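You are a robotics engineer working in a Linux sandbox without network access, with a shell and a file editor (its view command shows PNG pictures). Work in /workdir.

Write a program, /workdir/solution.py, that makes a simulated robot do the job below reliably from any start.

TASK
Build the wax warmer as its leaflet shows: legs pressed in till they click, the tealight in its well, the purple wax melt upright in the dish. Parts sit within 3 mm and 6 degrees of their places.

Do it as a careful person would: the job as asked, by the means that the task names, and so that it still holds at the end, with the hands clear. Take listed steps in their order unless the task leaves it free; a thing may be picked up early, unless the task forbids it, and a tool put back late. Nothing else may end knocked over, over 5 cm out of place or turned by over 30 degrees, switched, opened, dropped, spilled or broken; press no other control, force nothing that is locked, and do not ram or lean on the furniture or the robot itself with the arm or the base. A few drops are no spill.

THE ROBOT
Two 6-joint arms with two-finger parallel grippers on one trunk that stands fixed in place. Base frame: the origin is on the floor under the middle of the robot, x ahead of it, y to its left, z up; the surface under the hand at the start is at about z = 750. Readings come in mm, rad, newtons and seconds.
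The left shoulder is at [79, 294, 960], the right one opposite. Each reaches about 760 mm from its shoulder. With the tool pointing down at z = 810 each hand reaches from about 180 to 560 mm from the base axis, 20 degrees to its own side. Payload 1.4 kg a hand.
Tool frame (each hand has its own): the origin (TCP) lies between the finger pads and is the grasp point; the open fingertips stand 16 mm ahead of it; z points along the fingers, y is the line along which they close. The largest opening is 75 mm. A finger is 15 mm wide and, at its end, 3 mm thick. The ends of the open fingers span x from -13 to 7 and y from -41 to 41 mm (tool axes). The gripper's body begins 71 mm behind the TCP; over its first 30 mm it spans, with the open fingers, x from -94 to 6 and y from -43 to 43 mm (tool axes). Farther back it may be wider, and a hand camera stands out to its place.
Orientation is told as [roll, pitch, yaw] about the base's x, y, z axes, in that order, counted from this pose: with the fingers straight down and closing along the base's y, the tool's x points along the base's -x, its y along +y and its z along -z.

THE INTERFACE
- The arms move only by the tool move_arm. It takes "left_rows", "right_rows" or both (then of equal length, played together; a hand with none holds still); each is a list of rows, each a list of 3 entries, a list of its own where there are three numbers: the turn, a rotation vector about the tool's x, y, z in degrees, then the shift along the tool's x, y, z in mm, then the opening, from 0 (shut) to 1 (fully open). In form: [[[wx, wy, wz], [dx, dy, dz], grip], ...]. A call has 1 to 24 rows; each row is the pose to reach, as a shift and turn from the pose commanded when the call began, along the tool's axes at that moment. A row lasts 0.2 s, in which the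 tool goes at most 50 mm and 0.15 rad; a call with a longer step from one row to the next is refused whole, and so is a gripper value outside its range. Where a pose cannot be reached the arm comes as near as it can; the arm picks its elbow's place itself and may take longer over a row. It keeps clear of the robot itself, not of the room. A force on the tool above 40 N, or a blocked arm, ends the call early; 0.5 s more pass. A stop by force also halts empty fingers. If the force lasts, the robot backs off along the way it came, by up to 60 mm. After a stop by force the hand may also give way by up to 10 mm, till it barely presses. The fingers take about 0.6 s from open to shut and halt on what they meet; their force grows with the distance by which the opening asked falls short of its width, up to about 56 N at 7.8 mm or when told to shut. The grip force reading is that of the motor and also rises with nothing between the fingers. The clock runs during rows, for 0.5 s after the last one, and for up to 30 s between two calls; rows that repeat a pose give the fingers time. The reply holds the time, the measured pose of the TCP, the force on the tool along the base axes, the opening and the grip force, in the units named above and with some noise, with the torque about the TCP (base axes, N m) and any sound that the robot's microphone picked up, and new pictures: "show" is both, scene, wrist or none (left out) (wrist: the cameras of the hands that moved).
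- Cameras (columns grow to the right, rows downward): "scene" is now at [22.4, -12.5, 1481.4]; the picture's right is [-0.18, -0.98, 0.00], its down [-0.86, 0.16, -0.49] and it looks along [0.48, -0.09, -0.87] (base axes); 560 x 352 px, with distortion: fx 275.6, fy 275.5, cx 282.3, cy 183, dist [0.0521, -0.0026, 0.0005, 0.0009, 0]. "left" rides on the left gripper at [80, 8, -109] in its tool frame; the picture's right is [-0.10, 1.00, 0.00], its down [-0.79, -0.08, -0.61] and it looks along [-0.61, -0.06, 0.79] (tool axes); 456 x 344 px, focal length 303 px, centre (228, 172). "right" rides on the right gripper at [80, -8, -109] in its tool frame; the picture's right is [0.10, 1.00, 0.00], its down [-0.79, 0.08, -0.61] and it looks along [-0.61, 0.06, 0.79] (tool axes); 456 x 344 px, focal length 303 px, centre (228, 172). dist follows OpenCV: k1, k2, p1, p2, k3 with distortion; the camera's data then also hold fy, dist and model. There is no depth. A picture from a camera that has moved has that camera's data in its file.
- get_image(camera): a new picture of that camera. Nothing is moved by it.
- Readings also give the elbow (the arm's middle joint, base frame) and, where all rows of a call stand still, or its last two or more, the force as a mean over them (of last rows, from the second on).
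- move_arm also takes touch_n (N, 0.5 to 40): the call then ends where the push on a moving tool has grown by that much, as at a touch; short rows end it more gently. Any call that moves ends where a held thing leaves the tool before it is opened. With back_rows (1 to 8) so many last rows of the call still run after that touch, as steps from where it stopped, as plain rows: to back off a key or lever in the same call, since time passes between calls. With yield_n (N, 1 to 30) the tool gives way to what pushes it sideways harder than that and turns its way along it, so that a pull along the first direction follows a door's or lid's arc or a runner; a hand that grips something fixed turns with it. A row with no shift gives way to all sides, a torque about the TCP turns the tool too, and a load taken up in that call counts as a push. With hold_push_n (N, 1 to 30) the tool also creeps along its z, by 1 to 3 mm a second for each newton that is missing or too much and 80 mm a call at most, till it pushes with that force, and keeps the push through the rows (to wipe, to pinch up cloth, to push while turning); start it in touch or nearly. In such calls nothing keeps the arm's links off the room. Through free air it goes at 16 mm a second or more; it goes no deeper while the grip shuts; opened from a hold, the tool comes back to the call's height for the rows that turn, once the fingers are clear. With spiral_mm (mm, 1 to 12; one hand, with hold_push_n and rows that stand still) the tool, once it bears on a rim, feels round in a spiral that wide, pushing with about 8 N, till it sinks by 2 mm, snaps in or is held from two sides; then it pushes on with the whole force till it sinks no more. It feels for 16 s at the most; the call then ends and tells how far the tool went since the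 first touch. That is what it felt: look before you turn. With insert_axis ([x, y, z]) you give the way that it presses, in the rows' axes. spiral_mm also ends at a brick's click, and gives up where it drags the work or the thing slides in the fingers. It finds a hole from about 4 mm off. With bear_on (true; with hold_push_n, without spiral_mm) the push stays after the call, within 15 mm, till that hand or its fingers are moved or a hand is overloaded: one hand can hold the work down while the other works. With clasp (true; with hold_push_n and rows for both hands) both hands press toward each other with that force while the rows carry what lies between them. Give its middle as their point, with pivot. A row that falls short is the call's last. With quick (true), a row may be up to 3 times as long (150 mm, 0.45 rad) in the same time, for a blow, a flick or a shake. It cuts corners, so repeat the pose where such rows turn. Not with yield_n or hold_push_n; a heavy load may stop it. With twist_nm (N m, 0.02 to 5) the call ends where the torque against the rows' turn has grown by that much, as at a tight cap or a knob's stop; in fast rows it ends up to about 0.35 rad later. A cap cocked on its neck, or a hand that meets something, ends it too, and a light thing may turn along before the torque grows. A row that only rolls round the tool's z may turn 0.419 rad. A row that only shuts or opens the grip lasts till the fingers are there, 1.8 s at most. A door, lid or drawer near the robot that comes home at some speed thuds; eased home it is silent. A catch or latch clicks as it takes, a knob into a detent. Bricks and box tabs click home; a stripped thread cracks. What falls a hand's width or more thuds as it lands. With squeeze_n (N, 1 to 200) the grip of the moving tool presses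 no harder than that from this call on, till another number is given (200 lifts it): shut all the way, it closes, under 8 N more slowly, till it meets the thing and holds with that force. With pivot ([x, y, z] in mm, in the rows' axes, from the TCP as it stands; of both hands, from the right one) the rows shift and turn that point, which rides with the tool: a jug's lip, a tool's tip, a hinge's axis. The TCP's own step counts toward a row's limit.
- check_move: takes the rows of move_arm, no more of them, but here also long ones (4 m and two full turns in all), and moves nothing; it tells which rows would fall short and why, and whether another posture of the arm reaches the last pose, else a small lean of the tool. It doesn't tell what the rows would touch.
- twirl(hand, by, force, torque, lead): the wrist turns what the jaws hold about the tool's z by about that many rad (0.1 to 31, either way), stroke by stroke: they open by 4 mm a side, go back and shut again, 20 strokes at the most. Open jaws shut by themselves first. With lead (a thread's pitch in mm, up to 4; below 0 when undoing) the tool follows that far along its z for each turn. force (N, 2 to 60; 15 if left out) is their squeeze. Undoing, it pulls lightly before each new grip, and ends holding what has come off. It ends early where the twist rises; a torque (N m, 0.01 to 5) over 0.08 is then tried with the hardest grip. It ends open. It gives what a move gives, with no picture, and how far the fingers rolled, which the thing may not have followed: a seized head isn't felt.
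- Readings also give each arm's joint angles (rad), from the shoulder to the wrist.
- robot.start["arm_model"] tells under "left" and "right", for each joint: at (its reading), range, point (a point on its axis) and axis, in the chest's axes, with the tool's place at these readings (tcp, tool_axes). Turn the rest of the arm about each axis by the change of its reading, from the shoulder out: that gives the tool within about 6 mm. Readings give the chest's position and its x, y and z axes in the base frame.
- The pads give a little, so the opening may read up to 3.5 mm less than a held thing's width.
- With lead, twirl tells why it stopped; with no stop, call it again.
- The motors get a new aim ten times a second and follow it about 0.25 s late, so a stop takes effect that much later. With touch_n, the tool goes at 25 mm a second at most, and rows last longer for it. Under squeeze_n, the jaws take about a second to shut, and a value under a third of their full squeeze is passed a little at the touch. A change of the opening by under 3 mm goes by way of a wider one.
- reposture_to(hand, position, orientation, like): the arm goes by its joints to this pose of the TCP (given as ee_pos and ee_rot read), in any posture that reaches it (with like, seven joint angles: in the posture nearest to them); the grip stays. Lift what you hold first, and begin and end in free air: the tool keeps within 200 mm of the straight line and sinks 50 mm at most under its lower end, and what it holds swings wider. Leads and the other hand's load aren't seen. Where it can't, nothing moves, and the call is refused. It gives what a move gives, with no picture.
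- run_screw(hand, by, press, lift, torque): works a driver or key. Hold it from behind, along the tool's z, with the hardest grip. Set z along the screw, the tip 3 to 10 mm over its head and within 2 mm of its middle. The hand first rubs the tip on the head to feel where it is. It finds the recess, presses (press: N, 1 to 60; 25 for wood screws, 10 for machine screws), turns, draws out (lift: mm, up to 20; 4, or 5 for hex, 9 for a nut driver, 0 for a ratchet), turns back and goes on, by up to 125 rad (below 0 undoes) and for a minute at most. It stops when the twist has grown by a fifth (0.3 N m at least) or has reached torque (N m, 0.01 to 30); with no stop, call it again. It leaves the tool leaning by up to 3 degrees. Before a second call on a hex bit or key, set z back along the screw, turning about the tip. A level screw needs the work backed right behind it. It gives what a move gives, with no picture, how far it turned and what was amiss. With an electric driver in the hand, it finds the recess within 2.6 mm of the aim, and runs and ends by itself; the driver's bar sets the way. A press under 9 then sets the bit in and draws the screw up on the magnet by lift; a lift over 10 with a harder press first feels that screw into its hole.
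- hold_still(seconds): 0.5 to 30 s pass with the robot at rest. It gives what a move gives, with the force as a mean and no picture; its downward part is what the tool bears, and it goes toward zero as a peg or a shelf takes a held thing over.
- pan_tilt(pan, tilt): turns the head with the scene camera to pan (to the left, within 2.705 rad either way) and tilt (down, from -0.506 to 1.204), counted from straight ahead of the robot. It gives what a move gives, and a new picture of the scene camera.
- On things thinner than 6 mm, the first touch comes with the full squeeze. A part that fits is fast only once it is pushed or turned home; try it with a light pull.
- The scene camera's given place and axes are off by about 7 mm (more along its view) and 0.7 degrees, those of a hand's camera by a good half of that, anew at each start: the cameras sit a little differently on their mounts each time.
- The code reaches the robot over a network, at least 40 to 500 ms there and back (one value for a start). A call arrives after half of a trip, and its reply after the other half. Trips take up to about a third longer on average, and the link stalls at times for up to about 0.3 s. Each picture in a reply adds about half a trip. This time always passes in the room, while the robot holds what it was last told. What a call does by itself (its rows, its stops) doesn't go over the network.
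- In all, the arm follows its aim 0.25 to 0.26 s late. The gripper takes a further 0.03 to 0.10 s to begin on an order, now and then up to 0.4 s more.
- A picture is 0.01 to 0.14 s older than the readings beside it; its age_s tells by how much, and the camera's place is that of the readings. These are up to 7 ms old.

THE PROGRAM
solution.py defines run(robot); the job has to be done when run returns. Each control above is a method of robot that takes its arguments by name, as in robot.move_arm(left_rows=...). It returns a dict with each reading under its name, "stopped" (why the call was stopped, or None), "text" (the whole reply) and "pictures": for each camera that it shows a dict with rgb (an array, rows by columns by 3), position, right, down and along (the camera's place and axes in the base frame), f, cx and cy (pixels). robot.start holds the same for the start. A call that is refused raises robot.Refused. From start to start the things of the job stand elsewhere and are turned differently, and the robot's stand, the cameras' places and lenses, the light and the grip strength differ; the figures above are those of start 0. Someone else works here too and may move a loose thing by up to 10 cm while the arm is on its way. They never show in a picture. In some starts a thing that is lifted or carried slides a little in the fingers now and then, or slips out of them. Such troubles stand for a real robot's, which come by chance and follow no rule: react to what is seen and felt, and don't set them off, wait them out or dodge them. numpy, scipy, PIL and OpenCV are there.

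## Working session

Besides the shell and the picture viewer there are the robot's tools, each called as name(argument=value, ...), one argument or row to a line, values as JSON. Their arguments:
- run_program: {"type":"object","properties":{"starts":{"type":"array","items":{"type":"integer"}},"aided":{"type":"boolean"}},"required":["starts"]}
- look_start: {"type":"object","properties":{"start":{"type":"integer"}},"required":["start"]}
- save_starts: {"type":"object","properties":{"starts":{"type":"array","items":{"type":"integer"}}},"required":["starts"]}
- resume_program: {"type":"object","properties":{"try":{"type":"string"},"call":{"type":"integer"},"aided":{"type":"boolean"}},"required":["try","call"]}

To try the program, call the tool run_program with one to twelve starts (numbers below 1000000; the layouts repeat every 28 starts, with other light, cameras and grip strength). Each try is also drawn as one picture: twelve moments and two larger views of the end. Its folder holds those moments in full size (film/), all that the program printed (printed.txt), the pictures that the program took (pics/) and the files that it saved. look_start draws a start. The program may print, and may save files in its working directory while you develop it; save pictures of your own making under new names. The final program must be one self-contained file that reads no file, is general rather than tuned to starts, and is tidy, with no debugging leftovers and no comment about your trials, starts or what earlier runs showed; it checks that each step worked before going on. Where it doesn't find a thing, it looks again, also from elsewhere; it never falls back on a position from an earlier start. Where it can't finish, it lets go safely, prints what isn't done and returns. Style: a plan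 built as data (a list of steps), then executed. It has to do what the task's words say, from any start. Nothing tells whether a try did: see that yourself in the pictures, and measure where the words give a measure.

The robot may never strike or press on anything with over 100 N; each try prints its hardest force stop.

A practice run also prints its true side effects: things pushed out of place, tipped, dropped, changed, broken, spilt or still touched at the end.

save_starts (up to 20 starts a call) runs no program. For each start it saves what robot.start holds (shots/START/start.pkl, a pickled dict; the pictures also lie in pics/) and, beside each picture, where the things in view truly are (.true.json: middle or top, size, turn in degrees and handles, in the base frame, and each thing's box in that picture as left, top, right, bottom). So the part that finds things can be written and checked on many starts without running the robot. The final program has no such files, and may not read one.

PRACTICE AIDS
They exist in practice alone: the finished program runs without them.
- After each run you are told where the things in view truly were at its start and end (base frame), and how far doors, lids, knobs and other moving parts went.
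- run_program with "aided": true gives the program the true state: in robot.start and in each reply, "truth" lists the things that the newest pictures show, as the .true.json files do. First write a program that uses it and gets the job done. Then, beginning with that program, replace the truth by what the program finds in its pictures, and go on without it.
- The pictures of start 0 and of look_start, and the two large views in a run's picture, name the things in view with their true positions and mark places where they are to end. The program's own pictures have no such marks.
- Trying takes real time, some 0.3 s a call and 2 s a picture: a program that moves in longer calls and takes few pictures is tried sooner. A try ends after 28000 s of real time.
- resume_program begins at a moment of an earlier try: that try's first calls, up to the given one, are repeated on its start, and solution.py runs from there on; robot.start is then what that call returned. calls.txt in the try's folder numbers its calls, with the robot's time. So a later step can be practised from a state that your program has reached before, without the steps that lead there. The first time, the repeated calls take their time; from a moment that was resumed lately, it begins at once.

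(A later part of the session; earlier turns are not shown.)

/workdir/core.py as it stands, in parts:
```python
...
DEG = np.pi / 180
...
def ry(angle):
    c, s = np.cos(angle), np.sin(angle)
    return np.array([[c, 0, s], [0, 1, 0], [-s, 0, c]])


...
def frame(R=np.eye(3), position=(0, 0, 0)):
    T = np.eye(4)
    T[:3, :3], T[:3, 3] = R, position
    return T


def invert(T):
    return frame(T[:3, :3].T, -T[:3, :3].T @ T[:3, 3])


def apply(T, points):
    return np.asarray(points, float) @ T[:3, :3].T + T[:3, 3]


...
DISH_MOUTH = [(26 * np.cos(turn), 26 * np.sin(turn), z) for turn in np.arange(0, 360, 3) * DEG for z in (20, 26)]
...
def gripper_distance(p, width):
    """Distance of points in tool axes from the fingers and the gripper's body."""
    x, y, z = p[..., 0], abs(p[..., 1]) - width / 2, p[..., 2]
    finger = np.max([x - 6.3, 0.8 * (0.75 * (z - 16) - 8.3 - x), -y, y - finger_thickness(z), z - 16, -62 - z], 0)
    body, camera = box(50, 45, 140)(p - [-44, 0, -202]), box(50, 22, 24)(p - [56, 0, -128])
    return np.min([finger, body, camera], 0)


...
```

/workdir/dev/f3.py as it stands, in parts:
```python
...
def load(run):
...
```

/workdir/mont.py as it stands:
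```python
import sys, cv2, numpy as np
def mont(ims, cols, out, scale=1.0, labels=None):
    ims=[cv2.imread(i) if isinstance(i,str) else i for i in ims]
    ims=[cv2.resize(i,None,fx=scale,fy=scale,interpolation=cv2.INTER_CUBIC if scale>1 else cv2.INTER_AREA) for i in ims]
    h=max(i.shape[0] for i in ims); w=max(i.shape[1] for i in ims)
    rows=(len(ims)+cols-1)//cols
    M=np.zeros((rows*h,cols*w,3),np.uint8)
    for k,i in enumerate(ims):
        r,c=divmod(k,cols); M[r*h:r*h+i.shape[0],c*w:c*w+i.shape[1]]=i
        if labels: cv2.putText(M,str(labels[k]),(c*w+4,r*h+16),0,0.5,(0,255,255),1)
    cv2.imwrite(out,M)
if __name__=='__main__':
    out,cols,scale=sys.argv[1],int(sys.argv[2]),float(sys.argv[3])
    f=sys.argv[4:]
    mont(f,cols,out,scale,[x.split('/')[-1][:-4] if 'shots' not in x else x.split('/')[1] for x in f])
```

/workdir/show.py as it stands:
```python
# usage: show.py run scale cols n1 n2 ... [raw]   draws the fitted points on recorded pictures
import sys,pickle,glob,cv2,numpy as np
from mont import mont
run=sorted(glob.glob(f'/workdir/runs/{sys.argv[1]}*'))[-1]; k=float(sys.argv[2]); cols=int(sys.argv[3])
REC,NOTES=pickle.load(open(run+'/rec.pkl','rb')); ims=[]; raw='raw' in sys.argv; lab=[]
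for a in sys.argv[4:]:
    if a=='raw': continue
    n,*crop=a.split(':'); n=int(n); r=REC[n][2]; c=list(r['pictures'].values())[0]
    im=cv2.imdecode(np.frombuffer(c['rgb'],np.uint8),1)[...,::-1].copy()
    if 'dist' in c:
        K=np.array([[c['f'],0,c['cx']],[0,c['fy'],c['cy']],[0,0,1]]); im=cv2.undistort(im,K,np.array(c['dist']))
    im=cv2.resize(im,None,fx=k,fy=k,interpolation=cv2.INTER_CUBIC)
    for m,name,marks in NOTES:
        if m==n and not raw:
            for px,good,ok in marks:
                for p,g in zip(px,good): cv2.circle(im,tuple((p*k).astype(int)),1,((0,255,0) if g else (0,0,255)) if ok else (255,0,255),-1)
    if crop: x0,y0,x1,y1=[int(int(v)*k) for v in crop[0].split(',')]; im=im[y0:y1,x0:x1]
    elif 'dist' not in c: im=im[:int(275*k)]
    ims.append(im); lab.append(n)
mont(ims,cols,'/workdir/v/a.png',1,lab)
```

```bash
cd /workdir; cat src/e_vision.py
```

```text
# ---------------------------------------------------------------- seeing

Outline = namedtuple('Outline', 'pixels normals tints sure curves motion')
RAY_STEPS = np.r_[np.arange(2.5, 30, 2.5), np.arange(30, 330, 4.0)]
DENIED = -2.0                      # the merit of a fit that a picture plainly speaks against


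def camera_pose(data):
    U, _, V = np.linalg.svd(np.array([data['right'], data['down'], data['along']], float).T)
    return frame(U @ V, data['position'])


def sample(image, pixels):
    flat = (pixels.reshape(len(pixels), -1, 2) - 0.5).astype(np.float32)
    values = cv2.remap(image, flat, None, cv2.INTER_CUBIC, borderMode=cv2.BORDER_REPLICATE)
    return values.reshape(pixels.shape[:-1] + image.shape[2:])


def response(change, level, tints):
    """How well colour changes across edges agree with the expected ones, whatever the light."""
    change = 140 * change / (level + 25)
    signed = (change * tints[:, None]).sum(-1)
    return np.where(tints.any(1)[:, None], signed, np.linalg.norm(change, axis=-1) / 1.7)


def hidden(eye, points, solids, owner=None):
    """Which points have something between them and the eye."""
    rays = points[:, None] + RAY_STEPS[:, None] * unit(eye - points)[:, None]
    rays = np.where(RAY_STEPS[:, None] < np.linalg.norm(eye - points, axis=1)[:, None, None] - 35, rays, 1e4)
    blocked = (deck(rays) < 0).any(1)
    for solid in solids:
        if isinstance(solid, Arm):
            blocked |= (solid.distance(rays) < 1.5).any(1)
        elif solid.distance(rays[::4, ::4]).min() < 40:
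            blocked |= (solid.distance(rays) < (-0.3 if solid is owner else 0.3)).any(1)
    return blocked


class Picture:
    """One picture, and the fitting of shapes to it."""

    def __init__(self, data, camera, solids):
        self.camera, self.belief, self.solids = camera, camera.belief, solids
        self.focal, self.centre = data['f'], np.array([data['cx'], data['cy']], float)
        rgb = np.ascontiguousarray(data['rgb'])
        if 'dist' in data:
            K = np.array([[data['f'], 0, data['cx']], [0, data.get('fy', data['f']), data['cy']], [0, 0, 1]])
            square = np.array([[data['f'], 0, data['cx']], [0, data['f'], data['cy']], [0, 0, 1]])
            rgb = cv2.undistort(rgb, K, np.array(data['dist'], float), None, square)
        self.image = rgb.astype(np.float32)
        self.blurred = cv2.GaussianBlur(self.image, (0, 0), 1.3)
        self.size = np.array(rgb.shape[1::-1])
        self.random = np.random.default_rng(0)
        self.table_colour = None

    def project(self, points):
        """Pixels of points in the room, and whether they lie in the picture."""
        X = apply(invert(self.camera.pose()), points)
        pixels = self.focal * X[..., :2] / np.maximum(X[..., 2:], 1) + self.centre
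        return pixels, (X[..., 2] > 40) & ((pixels > 4) & (pixels < self.size - 4)).all(-1)

    # outlines

    def outline(self, body, edges=None, spin=0.0, solids=None):
        """The visible edge points of a body, and how a twist of the body would move them."""
        T, camera = body.pose() @ frame(rz(spin)), self.camera.pose()
        eye = apply(invert(T), camera[:3, 3])
        edges = edges or body.edges(eye)
        traces = [edge.trace(eye, self.focal / np.linalg.norm(eye)) for edge in edges]
        curves = np.repeat(np.arange(len(edges)), [len(trace[0]) for trace in traces])
        points, tangents, inward = (np.vstack(part) for part in zip(*traces))
        points = apply(T, points)
        pixels, keep = self.project(points)
        keep &= points[:, 2] > TABLE + 2.5
        if keep.any() and not isinstance(body, Arm):
            keep[keep] = ~hidden(camera[:3, 3], points[keep], self.solids if solids is None else solids, body)
        points, pixels, curves = points[keep], pixels[keep], curves[keep]
        depth = (points - camera[:3, 3]) @ camera[:3, 2]
        slopes = (self.focal * camera[:3, :2].T - (pixels - self.centre)[:, :, None] * camera[:3, 2])
        slopes /= depth[:, None, None]
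        along, inside = (np.einsum('nij,nj->ni', slopes, v[keep] @ T[:3, :3].T) for v in (tangents, inward))
        normals = unit(along[:, ::-1] * [1, -1])
        normals *= np.sign((normals * inside).sum(1, keepdims=True))
        motion = np.concatenate([np.cross(points[:, None], slopes), slopes], 2)
        tints, sure = np.array([edge.tint for edge in edges], float), np.array([not edge.faint for edge in edges])
        return Outline(pixels, normals, tints[curves], sure[curves], curves, motion)

    def agreement(self, outline, shifts):
        """For each of some ways to shift the edge points, how much of the outline the picture shows there."""
        at, across = outline.pixels[:, None] + shifts, 2 * outline.normals[:, None]
        inside, outside = sample(self.blurred, at + across), sample(self.blurred, at - across)
        strength = np.maximum(response(inside - outside, (inside + outside) / 2, outline.tints), 0)
        return np.average(strength / (strength + 14), 0, 0.3 + outline.sure)

    def best_shift(self, outline, spread):
        """Search the poses that the belief allows for the one which the picture shows."""
        values, vectors = np.linalg.eigh(spread)
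        moves = outline.motion @ (vectors * np.sqrt(np.maximum(values, 0)))
        sway, best, scale = np.sqrt(np.square(moves).sum((1, 2)).mean()), np.zeros(6), 1.5
        while sway * scale > 2:
            trials = best + scale * self.random.standard_normal((int(np.clip(5 * (sway * scale) ** 2, 200, 4000)), 6))
            trials[0] = best
            score = self.agreement(outline, (moves @ trials.T).transpose(0, 2, 1))
            best, scale = trials[(score - 0.002 * np.square(trials).sum(1)).argmax()], scale / 3.5
        return moves @ best

    def find_edges(self, outline, pixels, reach):
        """Distance from each point to the edge nearest along its normal, and whether there is one."""
        steps = np.arange(-reach - 1.5, reach + 1.6, 0.5)
        normals = outline.normals[:, None]
        at = pixels[:, None] + steps[:, None] * normals
        profile = sum(sample(self.image, at + side * normals[..., ::-1] * [1, -1]) for side in (-0.8, 0, 0.8)) / 3
        slope = response(profile[:, 4:] - profile[:, :-4], profile.mean(1, keepdims=True), outline.tints)
        steps = steps[3:-3]
        before, here, after = slope[:, :-2], slope[:, 1:-1], slope[:, 2:]
        peaks = np.where((here >= after) & (here > before), here * np.exp(-0.5 * (steps / reach) ** 2), 0)
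        best = np.arange(len(peaks)), peaks.argmax(1)
        bend = np.minimum(before[best] - 2 * here[best] + after[best], -1e-6)
        return steps[best[1]] + np.clip(0.25 * (before[best] - after[best]) / bend, -0.25, 0.25), peaks[best] > 6

    def fit(self, body, search=True):
        """Correct the belief by a body's outline, if that fits.

        Returns how much speaks for it: less than 0 if it does not fit, 0 if too little of it is in view.
        """
        belief, prior = self.belief, self.belief.mean.copy()
        rounds = [(4, 1.0 * search), (2.5, 0), (2, 0)]        # reach in pixels, share of the doubt that is searched
        while rounds:
            (reach, doubt), outline = rounds.pop(0), self.outline(body)
            if len(outline.pixels) < 9:
                belief.mean = prior
                return 0.0
            J = body.jacobian() - self.camera.jacobian()
            spread = J @ belief.cov @ J.T
            shift = self.best_shift(outline, doubt * spread)
            if doubt == 1 and abs(shift).max() > 15:
                rounds.insert(0, (4, 0.04))
            offsets, found = self.find_edges(outline, outline.pixels + shift, reach)
            H = np.einsum('ni,nij->nj', outline.normals, outline.motion)
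            measured = offsets + (shift * outline.normals).sum(1) + H @ J @ (belief.mean - prior)
            same = outline.curves[:, None] == np.unique(outline.curves)
            trust = found * np.minimum(1, 16 / (same @ same.sum(0))) / 0.45 ** 2
            misses = offsets
            for scale in (reach / 2, reach / 3, reach / 4):
                weights = trust / (1 + (misses / scale) ** 2) ** 2
                shared = weights[:, None] * same          # each curve may be off as a whole by a part of a pixel
                W = np.diag(weights) - shared / (shared.sum(0) + 1 / 0.35 ** 2) @ shared.T
                gain = np.linalg.solve(np.eye(6) + H.T @ W @ H @ spread, H.T @ W)
                pull = gain @ measured
                misses = measured - H @ spread @ pull
            belief.mean = prior + belief.cov @ J.T @ pull
        close = abs(misses) < np.maximum(1.1, 0.8 * np.linalg.norm(outline.motion[:, 0, 3:], axis=1))
        telling = outline.sure.sum() >= 9
        merit = (outline.sure | ~telling) / np.sqrt(same @ same.sum(0)) @ ((found & close) - 0.55)
        if merit <= 0 or pull @ spread @ pull > max(30, 5 * merit):
            belief.mean = prior
            return np.clip(merit, DENIED, -0.5) * telling
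        cov = belief.cov - belief.cov @ J.T @ gain @ H @ J @ belief.cov
        belief.cov = (cov + cov.T) / 2
        return merit

    def fit_spin(self, body):
        """Turn a thing with three holes until they lie where the picture has them."""
        holes, spins = [edge for edge in body.shape.edges if edge.keyed], np.arange(-60, 60, 2) * DEG
        scores = np.zeros(len(spins))
        for i, spin in enumerate(spins):
            outline = self.outline(body, holes, spin, [s for s in self.solids if isinstance(s, Arm)])
            if len(outline.pixels) >= 16:
                scores[i] = self.agreement(outline, np.zeros((1, 1, 2)))[0]
        best = scores.argmax()
        rival = scores[abs(wrap(spins - spins[best], 120 * DEG)) > 14 * DEG].max()
        if scores[best] > 0.3 and scores[best] > 1.4 * rival:
            body.turn(frame(rz(spins[best])))
            self.belief.reset(slice(body.at.start + 2, body.at.start + 3), [3 * DEG])
            self.fit(body)

    def track(self, body, search=True):
        fits = self.fit(body, search) > 0
        if fits and not body.spin_known():
            self.fit_spin(body)
        return fits

    # searching the table

    def colours(self, points):
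        """log(R/G), log(B/G) and log(G) at points in the room; not a number where they are out of view."""
        pixels, inside = self.project(points)
        r, g, b = np.moveaxis(np.log(np.maximum(sample(self.image, pixels), 0) + 6), -1, 0)
        return np.where(inside[..., None], np.stack([r - g, b - g, g], -1), np.nan)

    def wall_behind(self, leaflet):
        """How far behind the leaflet's middle the wall stands: a dark line runs along it, just above its foot."""
        gaps = np.arange(104, 220, 2.0)
        grid = leaflet + np.stack(np.meshgrid(gaps, np.arange(240, 700, 5), [0], indexing='ij'), -1)[:, :, 0]
        return gaps[np.median(np.nan_to_num(self.colours(grid)[..., 2], nan=9.0), 1).argmin()] - 11

    def covered(self, bodies, points):
        """Which points lie behind some of the given bodies."""
        cover = np.zeros(self.image.shape[:2], np.float32)
        for body in bodies:
            across, up = np.linspace(-1, 1, 61) * (body.shape.radius + 3), np.linspace(0, body.shape.height, 12)
            grid = np.stack(np.meshgrid(across, across, up), -1)
            corners = self.project(apply(body.pose(), grid[body.shape.distance(grid) < 4]))[0]
            cv2.fillConvexPoly(cover, cv2.convexHull(np.int32(np.clip(corners, -2000, 2000))), 1.0)
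        return sample(cover, self.project(points)[0]) > 0.3

    def search(self, mark, area, alike=(), alone=True):
        """The few places in an area where a coloured patch fits best, each with how well, from 0 to 1.

        Known things of `alike` colour are left out; a patch that is `alone` has bare table round it.
        """
        cell = 3.0
        x, y = np.meshgrid(np.arange(100, 850, cell), np.arange(-800, 650, cell), indexing='ij')
        points = np.stack([x, y, np.full(x.shape, TABLE + mark.height)], -1)
        colours = self.colours(points)
        if self.table_colour is None:
            middle = colours[(abs(x - 450) < 190) & (abs(y + 30) < 300) & (colours[..., 2] > 4.4)]
            self.table_colour = np.median(middle, 0) if len(middle) > 500 else np.array([0.06, -0.2, 5.1])
        colours = np.nan_to_num(colours - self.table_colour, nan=9.0)

        def share(name):
            low, high = np.array(COLOURS[name]).T
            inside = np.minimum(colours - low, high - colours) / [0.04, 0.05, 0.2]
            return np.clip(inside.min(-1) + 0.5, 0, 1).astype(np.float32)

        table = share('table')
        own = share(mark.colour) if mark.colour else (1 - table) * (colours[..., 2] < 9)
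        covered = self.covered(alike, points)
        outside = ((points < area[0]) | (points > area[1]))[..., :2].any(-1)
        own[covered | (outside & bool(mark.colour))] = 0
        table[covered] = 0.5
        scores = []
        grid = np.stack(np.meshgrid(*[np.arange(-85, 86) * cell] * 2, [0], indexing='ij'), -1)[:, :, 0]
        for heading in mark.headings:
            u, v, _ = np.moveaxis(grid @ rz(heading), -1, 0)
            patch = mark.patch(u, v)
            gap = cv2.distanceTransform(np.uint8(~patch), cv2.DIST_L2, 5) * cell
            around = (gap > 8) & (gap < 22) & (u < mark.back)
            window = np.ix_(*[abs(grid[..., i]).max(1 - i) <= abs(grid[gap < 22, i]).max() for i in (0, 1)])

            def mean(values, kernel):
                return cv2.filter2D(values, -1, np.float32(kernel[window] / kernel.sum()))

            bare = np.minimum(mean(table, around) / 0.35, 1) if alone else 1
            scores.append(mean(own, patch) * (1 - mean(own, around)) * bare)
        scores, places = np.array(scores) * ~outside, []
        for _ in range(3):
            heading, *at = np.unravel_index(scores.argmax(), scores.shape)
            place = np.r_[points[tuple(at)][:2], TABLE]
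            places.append((scores.max(), frame(rz(mark.headings[heading]), place)))
            scores[:, np.hypot(x - place[0], y - place[1]) < 50] = 0
        return places


def weigh(pictures, body, guesses):
    """Keep that guess about a body which the pictures bear out best, and return how much speaks for it.

    `guesses` changes the belief for one guess after the other, and yields a head start for each.
    """
    before, best = body.save(), (-np.inf, 0.0, None)
    for favour in guesses:
        merit = sum(picture.fit(body) for picture in pictures)
        if merit + favour > best[0]:
            best = (merit + favour, merit, body.save())
        body.restore(before)
    if best[1] > 0:
        body.restore(best[2])
    return best[1]


def shifts(body):
    """Guesses that a body is where it is believed, has shifted a little, or is a leg that lies end for end."""
    yield 1.0
    if isinstance(body.parent, Arm):
        swing = 0.1 if body.shape.grip.offset else 0.015
        for slide in np.arange(0, 0.4 * body.shape.height, 7):
            body.nudge(-slide * UP)
            body.loosen([0.015, 0.12, swing, 1.2, 0.2, 4], body.parent.grip_axes())
            yield -0.5
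    else:
        turns = body.shape.keyed or body.shape is BLOCK or tilt_of(body.pose()) > 0.5
        sigma = [0.1, 0.1, 0, 4, 4, 4] if body.parent else [0, 0, 0.2 * turns, 10, 10, 0]
        body.loosen(sigma, frame(position=body.middle()))
        yield 0.0
        if body.shape is LEG and not body.parent:
            body.turn(frame(ry(np.pi), LEG.height * UP))
            body.loosen([0.01, 0.01, 0, 0.5, 0.5, 3])
            yield -0.5
```

```bash
cd /workdir; cat src/c_belief.py; cat > dev/room.py <<'E'
from core import *
for name,(x,y,z,a,jam) in {'46':(9,-.3,27.5,-31.9,39.8),'47':(7.3,.1,30,-23.7,43.2),'48':(9,0,30.8,-32.5,44.5),'51':(5.3,.5,30,-24,'>51.7'),'49':(8.9,-.2,29.8,-24.3,'>43'),'50':(12.8,.1,28.7,-34.1,'>43'),'77':(9.1,.3,30.7,-26.2,'>43'),'50_22':(9.3,-.1,27.1,-33.3,'>34.6')}.items():
    R=ry(np.pi-a*DEG); T=frame(R,(x,y,z)); assert abs(np.arctan2(R[0,2],-R[2,2])/DEG-a)<.1
    D=T@frame(position=(0,0,-5)); room=gripper_distance(apply(D,DISH_MOUTH),29.5).min()
    ws=np.arange(29.5,60,.25); w=ws[[gripper_distance(apply(D,DISH_MOUTH),w).min()<0 for w in ws].index(True)]
    print(name,'room %.1f'%room,'pred',29.5+2*round(room,1),w,'jam',jam,'tip over melt foot',apply(invert(T),np.array([[6.3,0,16],[-8.3,0,16]]))[:,2].round(1))
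E
PYTHONPATH=. python3 dev/room.py
```

```text
# ---------------------------------------------------------------- what is believed about arms and things

class Belief:
    """Mean and covariance of all errors."""
    SIZE = 144

    def __init__(self):
        self.mean, self.cov, self.used = np.zeros(self.SIZE), np.zeros((self.SIZE, self.SIZE)), 0

    def add(self, sigma, mean=0.0):
        at = slice(self.used, self.used + len(sigma))
        self.used = at.stop
        self.reset(at, sigma, mean)
        return at

    def reset(self, at, sigma, mean=0.0):
        self.fade(at, 0.0, sigma)
        self.mean[at] = mean

    def fade(self, at, keep, sigma):
        """Keep only a share of what is known about some errors."""
        self.mean[at] *= keep
        self.cov[at] *= keep
        self.cov[:, at] *= keep
        self.cov[at, at] += (1 - keep ** 2) * np.diag(np.square(sigma))


class Body:
    """A frame that rides on another one, or stands in the room, with six errors: turn, then shift."""

    def __init__(self, belief, shape=None, parent=None, local=None, sigma=np.zeros(6)):
        self.belief, self.shape, self.parent, self.local = belief, shape, parent, local
        self.at, self.lost = belief.add(sigma), local is None

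    @property
    def known(self):
        return not self.lost and (self.parent is None or self.parent.known)

    def save(self):
        return self.parent, self.local, self.lost, self.belief.mean.copy(), self.belief.cov.copy()

    def restore(self, saved):
        self.parent, self.local, self.lost = saved[:3]
        self.belief.mean, self.belief.cov = saved[3].copy(), saved[4].copy()

    def put(self, parent, local, sigma, lost=False):
        self.parent, self.local, self.lost = parent, local, lost
        self.belief.reset(self.at, sigma)

    def relative(self):
        error = self.belief.mean[self.at]
        return self.local @ frame(rotation(error[:3]), error[3:])

    def pose(self):
        return self.relative() if self.parent is None else self.parent.pose() @ self.relative()

    def middle(self):
        return apply(self.pose(), UP * self.shape.height / 2)

    def jacobian(self):
        J = np.zeros((6, Belief.SIZE)) if self.parent is None else self.parent.jacobian()
        J[:, self.at] += adjoint(self.pose())
        return J

    def attach(self, parent):
        """From now on ride on another frame, from the same pose."""
        T, J, belief = self.pose(), self.jacobian(), self.belief
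        change = np.eye(Belief.SIZE)
        change[self.at] = adjoint(invert(T)) @ (J if parent is None else J - parent.jacobian())
        belief.cov = change @ belief.cov @ change.T
        belief.mean[self.at] = 0
        self.parent, self.local = parent, T if parent is None else invert(parent.pose()) @ T

    def loosen(self, sigma, axes=None):
        """Allow for an unknown turn and shift in the given axes, else in the body's own."""
        A = np.eye(6) if axes is None else adjoint(invert(self.pose()) @ axes)
        self.belief.cov[self.at, self.at] += A @ np.diag(np.square(sigma)) @ A.T

    def turn(self, T):
        """Take the body to lie at T in its own axes instead, with the same doubts."""
        self.attach(self.parent)
        change = np.eye(Belief.SIZE)
        change[self.at, self.at] = adjoint(invert(T))
        self.local, self.belief.cov = self.local @ T, change @ self.belief.cov @ change.T

    def nudge(self, shift):
        self.belief.mean[self.at][3:] += shift

    def spin_known(self):
        return not self.shape.keyed or self.belief.cov[self.at, self.at][2, 2] < (8 * DEG) ** 2

    def edges(self, eye):
        if self.shape.sidelong and (self.lost or unit(eye - self.shape.height * UP)[2] < 0.25):
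            return self.shape.sidelong
        return [edge for edge in self.shape.edges if self.spin_known() or not edge.keyed]

    def distance(self, points):
        return self.shape.distance(apply(invert(self.pose()), points))

Traceback (most recent call last):
  File "/workdir/dev/room.py", line 1, in <module>
    from core import *
  File "/workdir/core.py", line 14, in <module>
    import cv2
ModuleNotFoundError: No module named 'cv2'
```

```bash
cd /workdir; cat src/g_scene.py
```

```text
# ---------------------------------------------------------------- the things on the table

SLOTS = [frame(position=(0, y, 11)) for y in (-50, 0, 50)]           # of the legs, in their block
FAINT_MATCH, SURE_MATCH = 1.7, 4.6


class Scene:
    """The things on the table, and the ways to find them."""

    def __init__(self, robot):
        self.belief = belief = Belief()
        self.link = Link(robot, belief)
        self.arms = self.link.arms
        self.head = Body(belief, None, None, np.eye(4), [0.01, 0.01, 0.01, 6, 6, 8])
        self.ahead = self.gaze = tuple(robot.start['head pan, tilt'])
        self.untouched = [Body(belief, shape) for shape in (LEAFLET, BASE, BLOCK, RING, DISH, TEALIGHT, MELT)]
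        self.leaflet, self.base, self.block, self.ring, self.dish, self.tealight, self.melt = self.untouched
        self.legs = [Body(belief, LEG, self.block, slot, [0.012, 0.012, 0, 1, 1, 0.4]) for slot in SLOTS]
        self.rest = Body(belief, REST, self.ring, frame(position=(0, 0, -14)))
        self.bodies = self.untouched + self.legs + [self.rest]
        self.site = Body(belief, None, self.leaflet, np.eye(4))          # where the leaflet stood at first
        self.wall_gap, self.in_doubt = 97.0, False

    def things(self):
        return [thing for thing in self.bodies if thing.known]

    def other(self, arm):
        return self.arms[1 - self.arms.index(arm)]

    def room(self, arm):
        return Room(arm, self.other(arm), self.things(), self.corner())

    def corner(self):
        """The foot of the wall behind the leaflet; it is taken to be nearer once an arm has touched something."""
        if not self.leaflet.known:
            return np.array([2000, 0, TABLE])
        return self.site.pose()[:3, 3] + [self.wall_gap - min(15 * sum(arm.bumps for arm in self.arms), 30), 0, 0]

    def table(self, beyond=30):
        """The corners of the table inside its wooden border, with a strip beyond the wall for what stands tall."""
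        if not self.leaflet.known:
            return np.array([[0, -1000, 0], [1000, 250, 0]])
        return self.corner() + [[-378, -230, 0], [beyond, 715, 0]]

    def edge_gap(self, points):
        """How far inside the table's edges some points lie, at the least."""
        low, high = self.table(0) + [[-17, -15, 0], [11, 20, 0]]
        return np.minimum(points - low, high - points)[..., :2].min()

    def disturb(self, part):
        """The part is no longer as it was laid out."""
        if part in self.untouched:
            self.untouched.remove(part)
        if self.rest.parent is part:
            self.rest.attach(None)

    # moving about

    def rise(self, arm, height):
        """Take a hand straight up, as far as it goes."""
        lifts = [above(arm, arm.pose(), share * height) for share in (0.25, 0.5, 1)]
        arm.fly([q for q in lifts if q is not None] or [arm.joints()], 15.0)

    def travel(self, arm, goal):
        if goal is None:
            raise Mishap(f'the {arm.side} hand cannot reach that far')
        if abs(goal - arm.joints()).max() > 0.06:
            route = self.room(arm).route(goal)
            if not route:
                raise Mishap(f'the {arm.side} arm has no free way')
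            arm.fly(route, 25.0 if arm.held else 38.0)

    def park(self):
        """Take both arms out of the view; one may have to wait for the other."""
        first, second = sorted(self.arms, key=lambda arm: arm.held is not None)
        for turn, arm in enumerate((first, second, first)):
            try:
                if abs(arm.park - arm.joints()).max() > 0.2:
                    self.travel(arm, tucked(arm, arm.joints()))
                    self.travel(arm, arm.park)
            except Mishap:
                if turn:
                    raise

    def face(self, arm, target, turn=0, pitch=-20, distance=220, must_see=()):
        """Bring a hand's camera to where it sees a point, if it can."""
        solids = [thing for thing in self.things() if not isinstance(thing.parent, Arm)]
        if arm.grip < 1:
            arm.set_opening(FULL_OPENING)
        route = self.room(arm).vantage(target, arm.heading_to(target) + turn, pitch * DEG, distance, solids, must_see)
        if route:
            arm.fly(route)
        return bool(route)

    # looking

    def picture(self, arm=None):
        name = arm.side if arm else 'scene'
        data = self.link.call('get_image', camera=name)['pictures'][name]
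        if not arm:
            self.head.local = camera_pose(data)
        return Picture(data, arm.camera if arm else self.head, self.things() + self.arms)

    def look(self, arms, focus=()):
        """Correct the belief by the hands' pictures. Returns them, and the things in `focus` that were missed."""
        self.link.call('hold_still', seconds=0.5)
        pictures = [self.picture(arm) for arm in arms]
        missed = [thing for thing in focus if weigh(pictures, thing, shifts(thing)) <= 0]
        for picture, thing in product(pictures, self.things()):
            if thing in focus and thing not in missed and not thing.spin_known():
                picture.fit_spin(thing)
            elif thing not in focus and thing not in (self.leaflet, self.rest):
                picture.track(thing)
        return pictures, missed

    def views(self, near=None):
        """Pictures of the table: straight ahead first, then from close to a point if one is given, and elsewhere."""
        free = [arm for arm in self.arms[::-1] if not arm.held]
        for turn, nod in ((0, 0), (0.35, 0.1), (-0.35, 0.1), (0, -0.15)):
            self.park()
            gaze = (self.ahead[0] + turn, min(self.ahead[1] + nod, 1.2))
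            if gaze != self.gaze:
                self.link.call('pan_tilt', pan=gaze[0], tilt=gaze[1])
                self.head.loosen([0.003, 0.003, 0.003, 1, 1, 1])
                self.gaze = gaze
            yield self.picture()
            for arm in free if near is not None and not nod else ():
                self.park()
                if self.face(arm, near, 0, -10, 300):
                    yield self.look([arm])[0][0]
        for arm, share in product(free, (0, 1)):
            self.park()
            if self.leaflet.known:
                self.face(arm, self.corner() + [-230, 250 + arm.sign * (70 + 220 * share), 0], 0, -5, 380)
            else:
                self.travel(arm, np.r_[0.5 * share, arm.park[1:]])
            yield self.picture(arm)

    def survey(self, needed):
        """Find the things that are laid out, or see that they are still where they were."""
        missing, self.in_doubt = self.untouched, False
        for picture in self.views():
            missing = [thing for thing in missing if not self.locate(picture, thing)]
            self.link.knocked = False
            if not any(thing in missing for thing in needed):
                return
        raise Mishap('cannot find the ' + ', the '.join(t.shape.name for t in needed if t in missing))

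    def alike(self, thing):
        """The other known things that could be taken for this one by their colour."""
        warm = (BLOCK, REST, LEG, TEALIGHT)
        return [other for other in self.things() if thing not in (other, other.parent)
                and (other is self.leaflet or (thing.shape in warm and other.shape in warm))]

    def locate(self, picture, thing):
        """Find a standing thing in a picture of the table; the leaflet comes first."""
        if thing.known and ((thing is self.leaflet and not self.link.knocked) or picture.fit(thing) > 0):
            return True
        if not (self.leaflet.known or thing is self.leaflet):
            return False
        score, T = picture.search(thing.shape.mark, self.table(), self.alike(thing))[0]
        if score < 0.4:
            return False
        if thing.known:
            if np.linalg.norm((T - thing.pose())[:2, 3]) < 10:
                return True
            if thing.shape.keyed:
                T[:3, :3] = rz(yaw_of(thing.pose()))
            elif (T[:3, 0] @ thing.pose()[:3, 0]) < 0:
                T = T @ frame(rz(np.pi))
        spin = 1.0 if thing.shape.keyed else 0.06 if len(thing.shape.mark.headings) > 1 else 0
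        sigma = [0.002, 0.002, spin, 15, 15, 6 if thing is self.ring and thing.known else 0.3]
        before = thing.save()
        thing.put(None, raised(T, 14 * (thing is self.ring)), sigma)
        picture.solids = self.things() + self.arms
        if picture.track(thing, search=picture.camera is not self.head) or score > 0.7:
            return True
        thing.restore(before)
        picture.solids = self.things() + self.arms
        return False

    def calibrate(self):
        """Learn each arm's errors from views of the base."""
        for arm in self.arms:
            for turn, pitch, distance in ((0, -15, 300), (30, -35, 260), (-30, -20, 240)):
                if self.face(arm, self.base.middle(), turn * DEG, pitch, distance) and self.look([arm], [self.base])[1]:
                    self.belief.reset(arm.offset, 1.6 * OFFSETS)
                    raise Mishap(f'the {arm.side} hand does not see the base')
                arm.berth = 0.0
            self.park()

    def inspect(self, thing):
        """Look at a thing with three holes from close by until it is known how they lie."""
        target = apply(thing.pose(), thing.shape.height * UP)
        arms = sorted(self.arms, key=lambda arm: abs(np.linalg.norm(target - arm.shoulder) - 420))
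        for distance, arm in product((220, 190), arms):
            if not thing.spin_known() and not arm.held and self.face(arm, target, 0, -12, distance):
                if self.look([arm], [thing])[1]:
                    raise Mishap(f'the {thing.shape.name} is not where it was')
                self.park()
        if not thing.spin_known():
            raise Mishap(f'cannot see the holes of the {thing.shape.name}')

    # a part that has gone astray

    def find(self, part, homes):
        """Search for a part where it shows, where it was left and in its homes (support, pose); see how it lies."""
        spots, tried, last = [support.pose() @ seat for support, seat in homes], [], part.middle()
        away = lambda spot: np.linalg.norm(spot[:2, 3] - last[:2])
        if last[2] < TABLE + 35:
            spots.append(frame(rz(bearing_of(part.pose())), last))
        best = nothing = (FAINT_MATCH, None)
        for count, picture in enumerate(self.views(np.r_[last[:2], TABLE + 10])):
            seen = sorted(self.sightings(picture, part), key=away)
            spots += seen
            for spot in [spot for spot in seen[:1] if away(spot) < 120] + sorted(spots, key=away):
                if part.lost and all(apart(spot, old) > 12 for old in tried):
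                    tried.append(spot)
                    merit = self.identify(part, spot, homes)
                    part.lost, best = merit <= SURE_MATCH, max(best, (merit, spot), key=lambda match: match[0])
            if part.lost and best is not nothing and count > 1:
                part.lost, best = self.identify(part, best[1], homes) <= FAINT_MATCH, nothing
            if not part.lost:
                return self.park()
        raise Mishap(f'cannot find the {part.shape.name}')

    def sightings(self, picture, part):
        """Where the part's colour or something unknown shows, on the table or on what the line of sight meets first."""
        mark, things = part.shape.mark, self.things()
        coloured = picture.search(mark, self.table(120), self.alike(part), alone=False)
        unknown = picture.search(mark._replace(colour=None), self.table(-25), things)
        places = [T for score, T in coloured if score > 0.25] + [T for score, T in unknown if score > 0.3]
        spots = []
        for T in places[:4]:
            point = T[:3, 3] + mark.height * UP
            ray = point + np.arange(160, -1, -2)[:, None] * unit(picture.camera.pose()[:3, 3] - point)
            gaps = np.min([thing.distance(ray) for thing in things if thing.shape is not LEG], 0)
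            points = [point] * bool(gaps.min() > 0) + list(ray[gaps < 5][:1])
            spots += [frame(T[:3, :3], point) for point in points if point[0] < self.corner()[0] + 10]
        return spots

    def identify(self, part, spot, homes):
        """Look at a spot from close by. Returns how much speaks for the part being there."""
        point = spot[:3, 3]
        self.park()
        arms = sorted(self.arms, key=lambda arm: np.linalg.norm(point - arm.shoulder))
        arms = [arm for arm in arms if self.face(arm, point, must_see=[point + 10 * UP])]
        pictures, others = self.look(arms)[0], self.things()
        for picture in pictures:
            picture.solids.append(part)
        before = part.save()
        merit = weigh(pictures, part, self.guesses(part, spot, homes))
        if merit > 0 and np.linalg.norm((part.middle() - point)[:2]) > 10:
            nearer = frame(rz(bearing_of(part.pose())), part.middle())
            part.restore(before)
            merit = weigh(pictures, part, self.guesses(part, nearer, homes))
        middle, found = part.middle(), part.save()
        if any(picture.fit(part, search=False) <= DENIED for picture in pictures):
            merit = min(merit, FAINT_MATCH + 0.3)
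        part.restore(found)
        free = min(self.edge_gap(middle), *(thing.distance(middle) for thing in others if thing is not self.rest)) > 1
        return merit * (free and np.linalg.norm((middle - point)[:2]) < 60)

    def guesses(self, part, spot, homes):
        """The ways in which a part may lie near a spot: at home, flat on the table, or leaning on something."""
        shape, point = part.shape, spot[:3, 3]
        spin = [0, 0, 1.0 * shape.keyed, 0, 0, 0]
        for support, seat in homes:
            if np.linalg.norm((support.pose() @ seat - spot)[:2, 3]) < 70:
                part.put(support, raised(seat, 2), np.add(spin, [0.05, 0.05, 0, 2, 2, 3]), lost=True)
                yield 1.0
        turns = 2 if shape is LEG else 10
        for (rest, height), lean, turn in product(shape.rests, (None, 0, 18, -18), range(turns)):
            tilt = rest + (lean or 0)
            if 0 <= tilt <= 180 and (tilt % 180 or not turn) and (not lean or shape is LEG or rest == 0):
                middle = np.r_[point[:2], TABLE + height] if lean is None else point
                part.put(None, shape.lying(yaw_of(spot) + 2 * np.pi * turn / turns, tilt, middle), spin, lost=True)
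                heading = 0.5 * turns ** 0.5 / 7 * bool(tilt % 180)
                sigma = [0.005, 0.005, heading, 9, 9, 0.3] if lean is None else [0.12, 0.12, heading, 9, 9, 9]
                part.loosen(sigma, frame(position=middle))
                yield 1.0 if lean is None else 0.0
```

```bash
cd /workdir; python3 dev/room.py; python3 show.py 053_start46 1 2 474 475 478 479
```

```text
46 room 3.0 pred 35.5 39.75 jam 39.8 tip over melt foot [11.2 18.9]
47 room 4.4 pred 38.3 42.0 jam 43.2 tip over melt foot [13.2 19.1]
48 room 3.4 pred 36.3 41.25 jam 44.5 tip over melt foot [13.9 21.8]
51 room 3.2 pred 35.9 40.0 jam >51.7 tip over melt foot [12.4 18.3]
49 room 4.4 pred 38.3 42.75 jam >43 tip over melt foot [13.6 19.7]
50 room 4.5 pred 38.5 43.5 jam >43 tip over melt foot [14.2 22.3]
77 room 4.2 pred 37.9 42.75 jam >43 tip over melt foot [14.4 20.9]
50_22 room 3.2 pred 35.9 40.0 jam >34.6 tip over melt foot [10.9 18.9]
```

View /workdir/v/a.png

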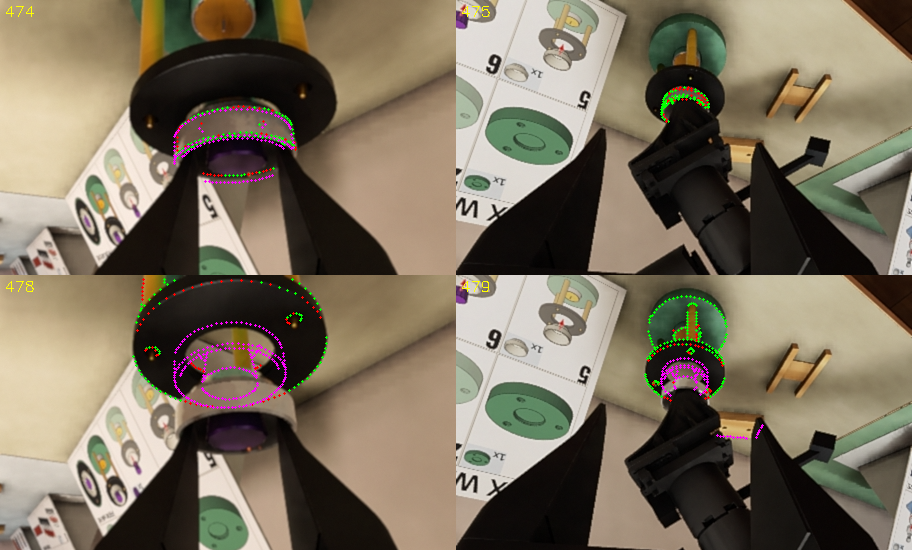

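```bash
cd /workdir; awk '$1>=370 && $1<=450' runs/049_start22/calls.txt | awk '{printf "%s:%s ", $1, substr($4,1,4)}'; echo; ls runs/049_start22/pics/*.png | sed 's/.*\///' | sort -n | awk -F_ '$1>=370 && $1<=450' | tr '\n' ' '; cat pm.py
```

```text
370:hold 371:get_ 372:get_ 373:move 374:move 375:move 376:move 377:get_ 378:move 379:move 380:move 381:move 382:hold 383:get_ 384:move 385:hold 386:get_ 387:move 388:move 389:move 390:move 391:hold 392:get_ 393:move 394:hold 395:get_ 396:move 397:move 398:hold 399:get_ 400:move 401:hold 402:get_ 403:move 404:move 405:move 406:hold 407:get_ 408:get_ 409:move 410:move 411:move 412:move 413:move 414:hold 415:get_ 416:get_ 417:move 418:move 419:hold 420:get_ 421:get_ 422:move 423:move 424:move 425:move 426:move 427:hold 428:get_ 429:get_ 430:move 431:move 432:hold 433:get_ 434:get_ 435:move 436:move 437:move 438:hold 439:get_ 440:get_ 441:move 442:move 443:move 444:move 445:get_ 446:get_ 447:move 448:move 449:move 450:move 
370_scene.png 374_right.png 377_right.png 380_right.png 383_right.png 387_right.png 393_right.png 398_right.png 399_left.png 403_right.png 404_left.png 409_right.png 410_left.png 415_right.png 416_left.png 422_scene.png 428_left.png 431_left.png 437_left.png 440_left.png 444_left.png 448_left.png # pm.py RUN scale cols name[:crop]... montage of a try's own pictures
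import sys,cv2,glob
from mont import mont
run=sorted(glob.glob(f'/workdir/runs/{sys.argv[1]}*'))[-1]; ims=[]; lab=[]
for a in sys.argv[4:]:
    n,*c=a.split(':'); im=cv2.imread(glob.glob(f'{run}/pics/{int(n):03d}_*.png')[0])
    if c: x0,y0,x1,y1=map(int,c[0].split(',')); im=im[y0:y1,x0:x1]
    ims.append(cv2.resize(im,None,fx=float(sys.argv[2]),fy=float(sys.argv[2]),interpolation=cv2.INTER_CUBIC)); lab.append(n)
mont(ims,int(sys.argv[3]),'/workdir/v/a.png',1,lab)
```

```bash
cd /workdir; python3 pm.py 049_start22 0.9 3 393 403 409 410 415 416
```

```text
(no output)
```

View /workdir/v/a.png

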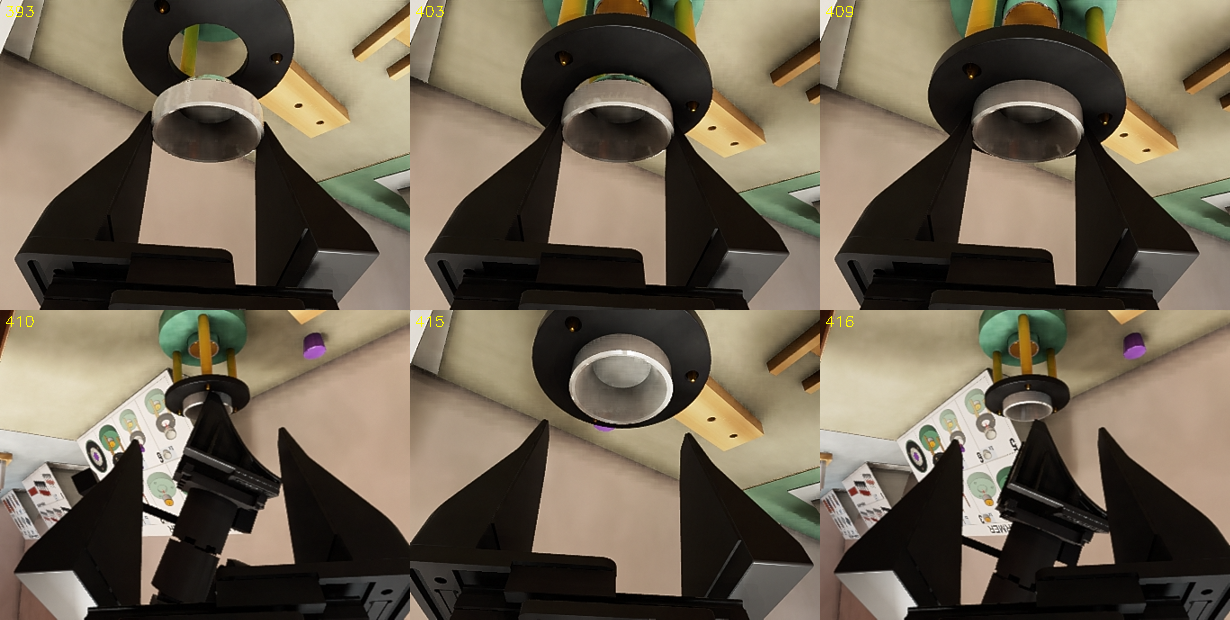

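```bash
cd /workdir; ls runs/049_start22/pics/*.png | sed 's/.*\///' | sort -n | awk -F_ '$1>=425 && $1<=520' | tr '\n' ' '; python3 - <<'E'
import glob,json,re
for f in sorted(glob.glob('runs/049_start22/pics/4[3-9]?_left.json')):
    d=json.load(open(f)); print(f[-13:-5], d['position'], d['along'])
E
```

```text
428_left.png 431_left.png 437_left.png 440_left.png 444_left.png 448_left.png 453_left.png 454_right.png 461_left.png 462_right.png 466_left.png 467_right.png 475_left.png 476_right.png 480_left.png 481_right.png 486_left.png 487_right.png 492_scene.png 493_scene.png 499_right.png 500_left.png 507_right.png 513_right.png 518_right.png 431_left [462.9, 56.3, 858.3] [0.7995, -0.4977, -0.3362]
437_left [463.8, 57.8, 846.9] [0.7971, -0.4992, -0.3398]
440_left [463.1, 58.6, 824.2] [0.7962, -0.4977, -0.344]
444_left [462.0, 59.8, 850.3] [0.7943, -0.4992, -0.3464]
448_left [356.0, 14.8, 976.1] [0.5596, -0.7455, -0.3621]
453_left [355.4, 15.3, 960.8] [0.559, -0.7488, -0.356]
461_left [356.7, 16.5, 941.0] [0.5662, -0.7439, -0.3552]
466_left [357.1, 18.2, 942.4] [0.5618, -0.7464, -0.3568]
475_left [357.5, 17.4, 919.2] [0.5561, -0.7473, -0.3637]
480_left [358.0, 18.9, 915.9] [0.5609, -0.7541, -0.3417]
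486_left [357.0, 20.9, 957.2] [0.5544, -0.7496, -0.3615]
```

```bash
cd /workdir; python3 pm.py 049_start22 1.6 4 440:110,40,350,220 444:110,40,350,220 466:110,40,350,220 475:110,40,350,220 480:110,40,350,220 486:110,40,350,220 481:110,0,350,180 487:110,0,350,180
```

```text
(no output)
```

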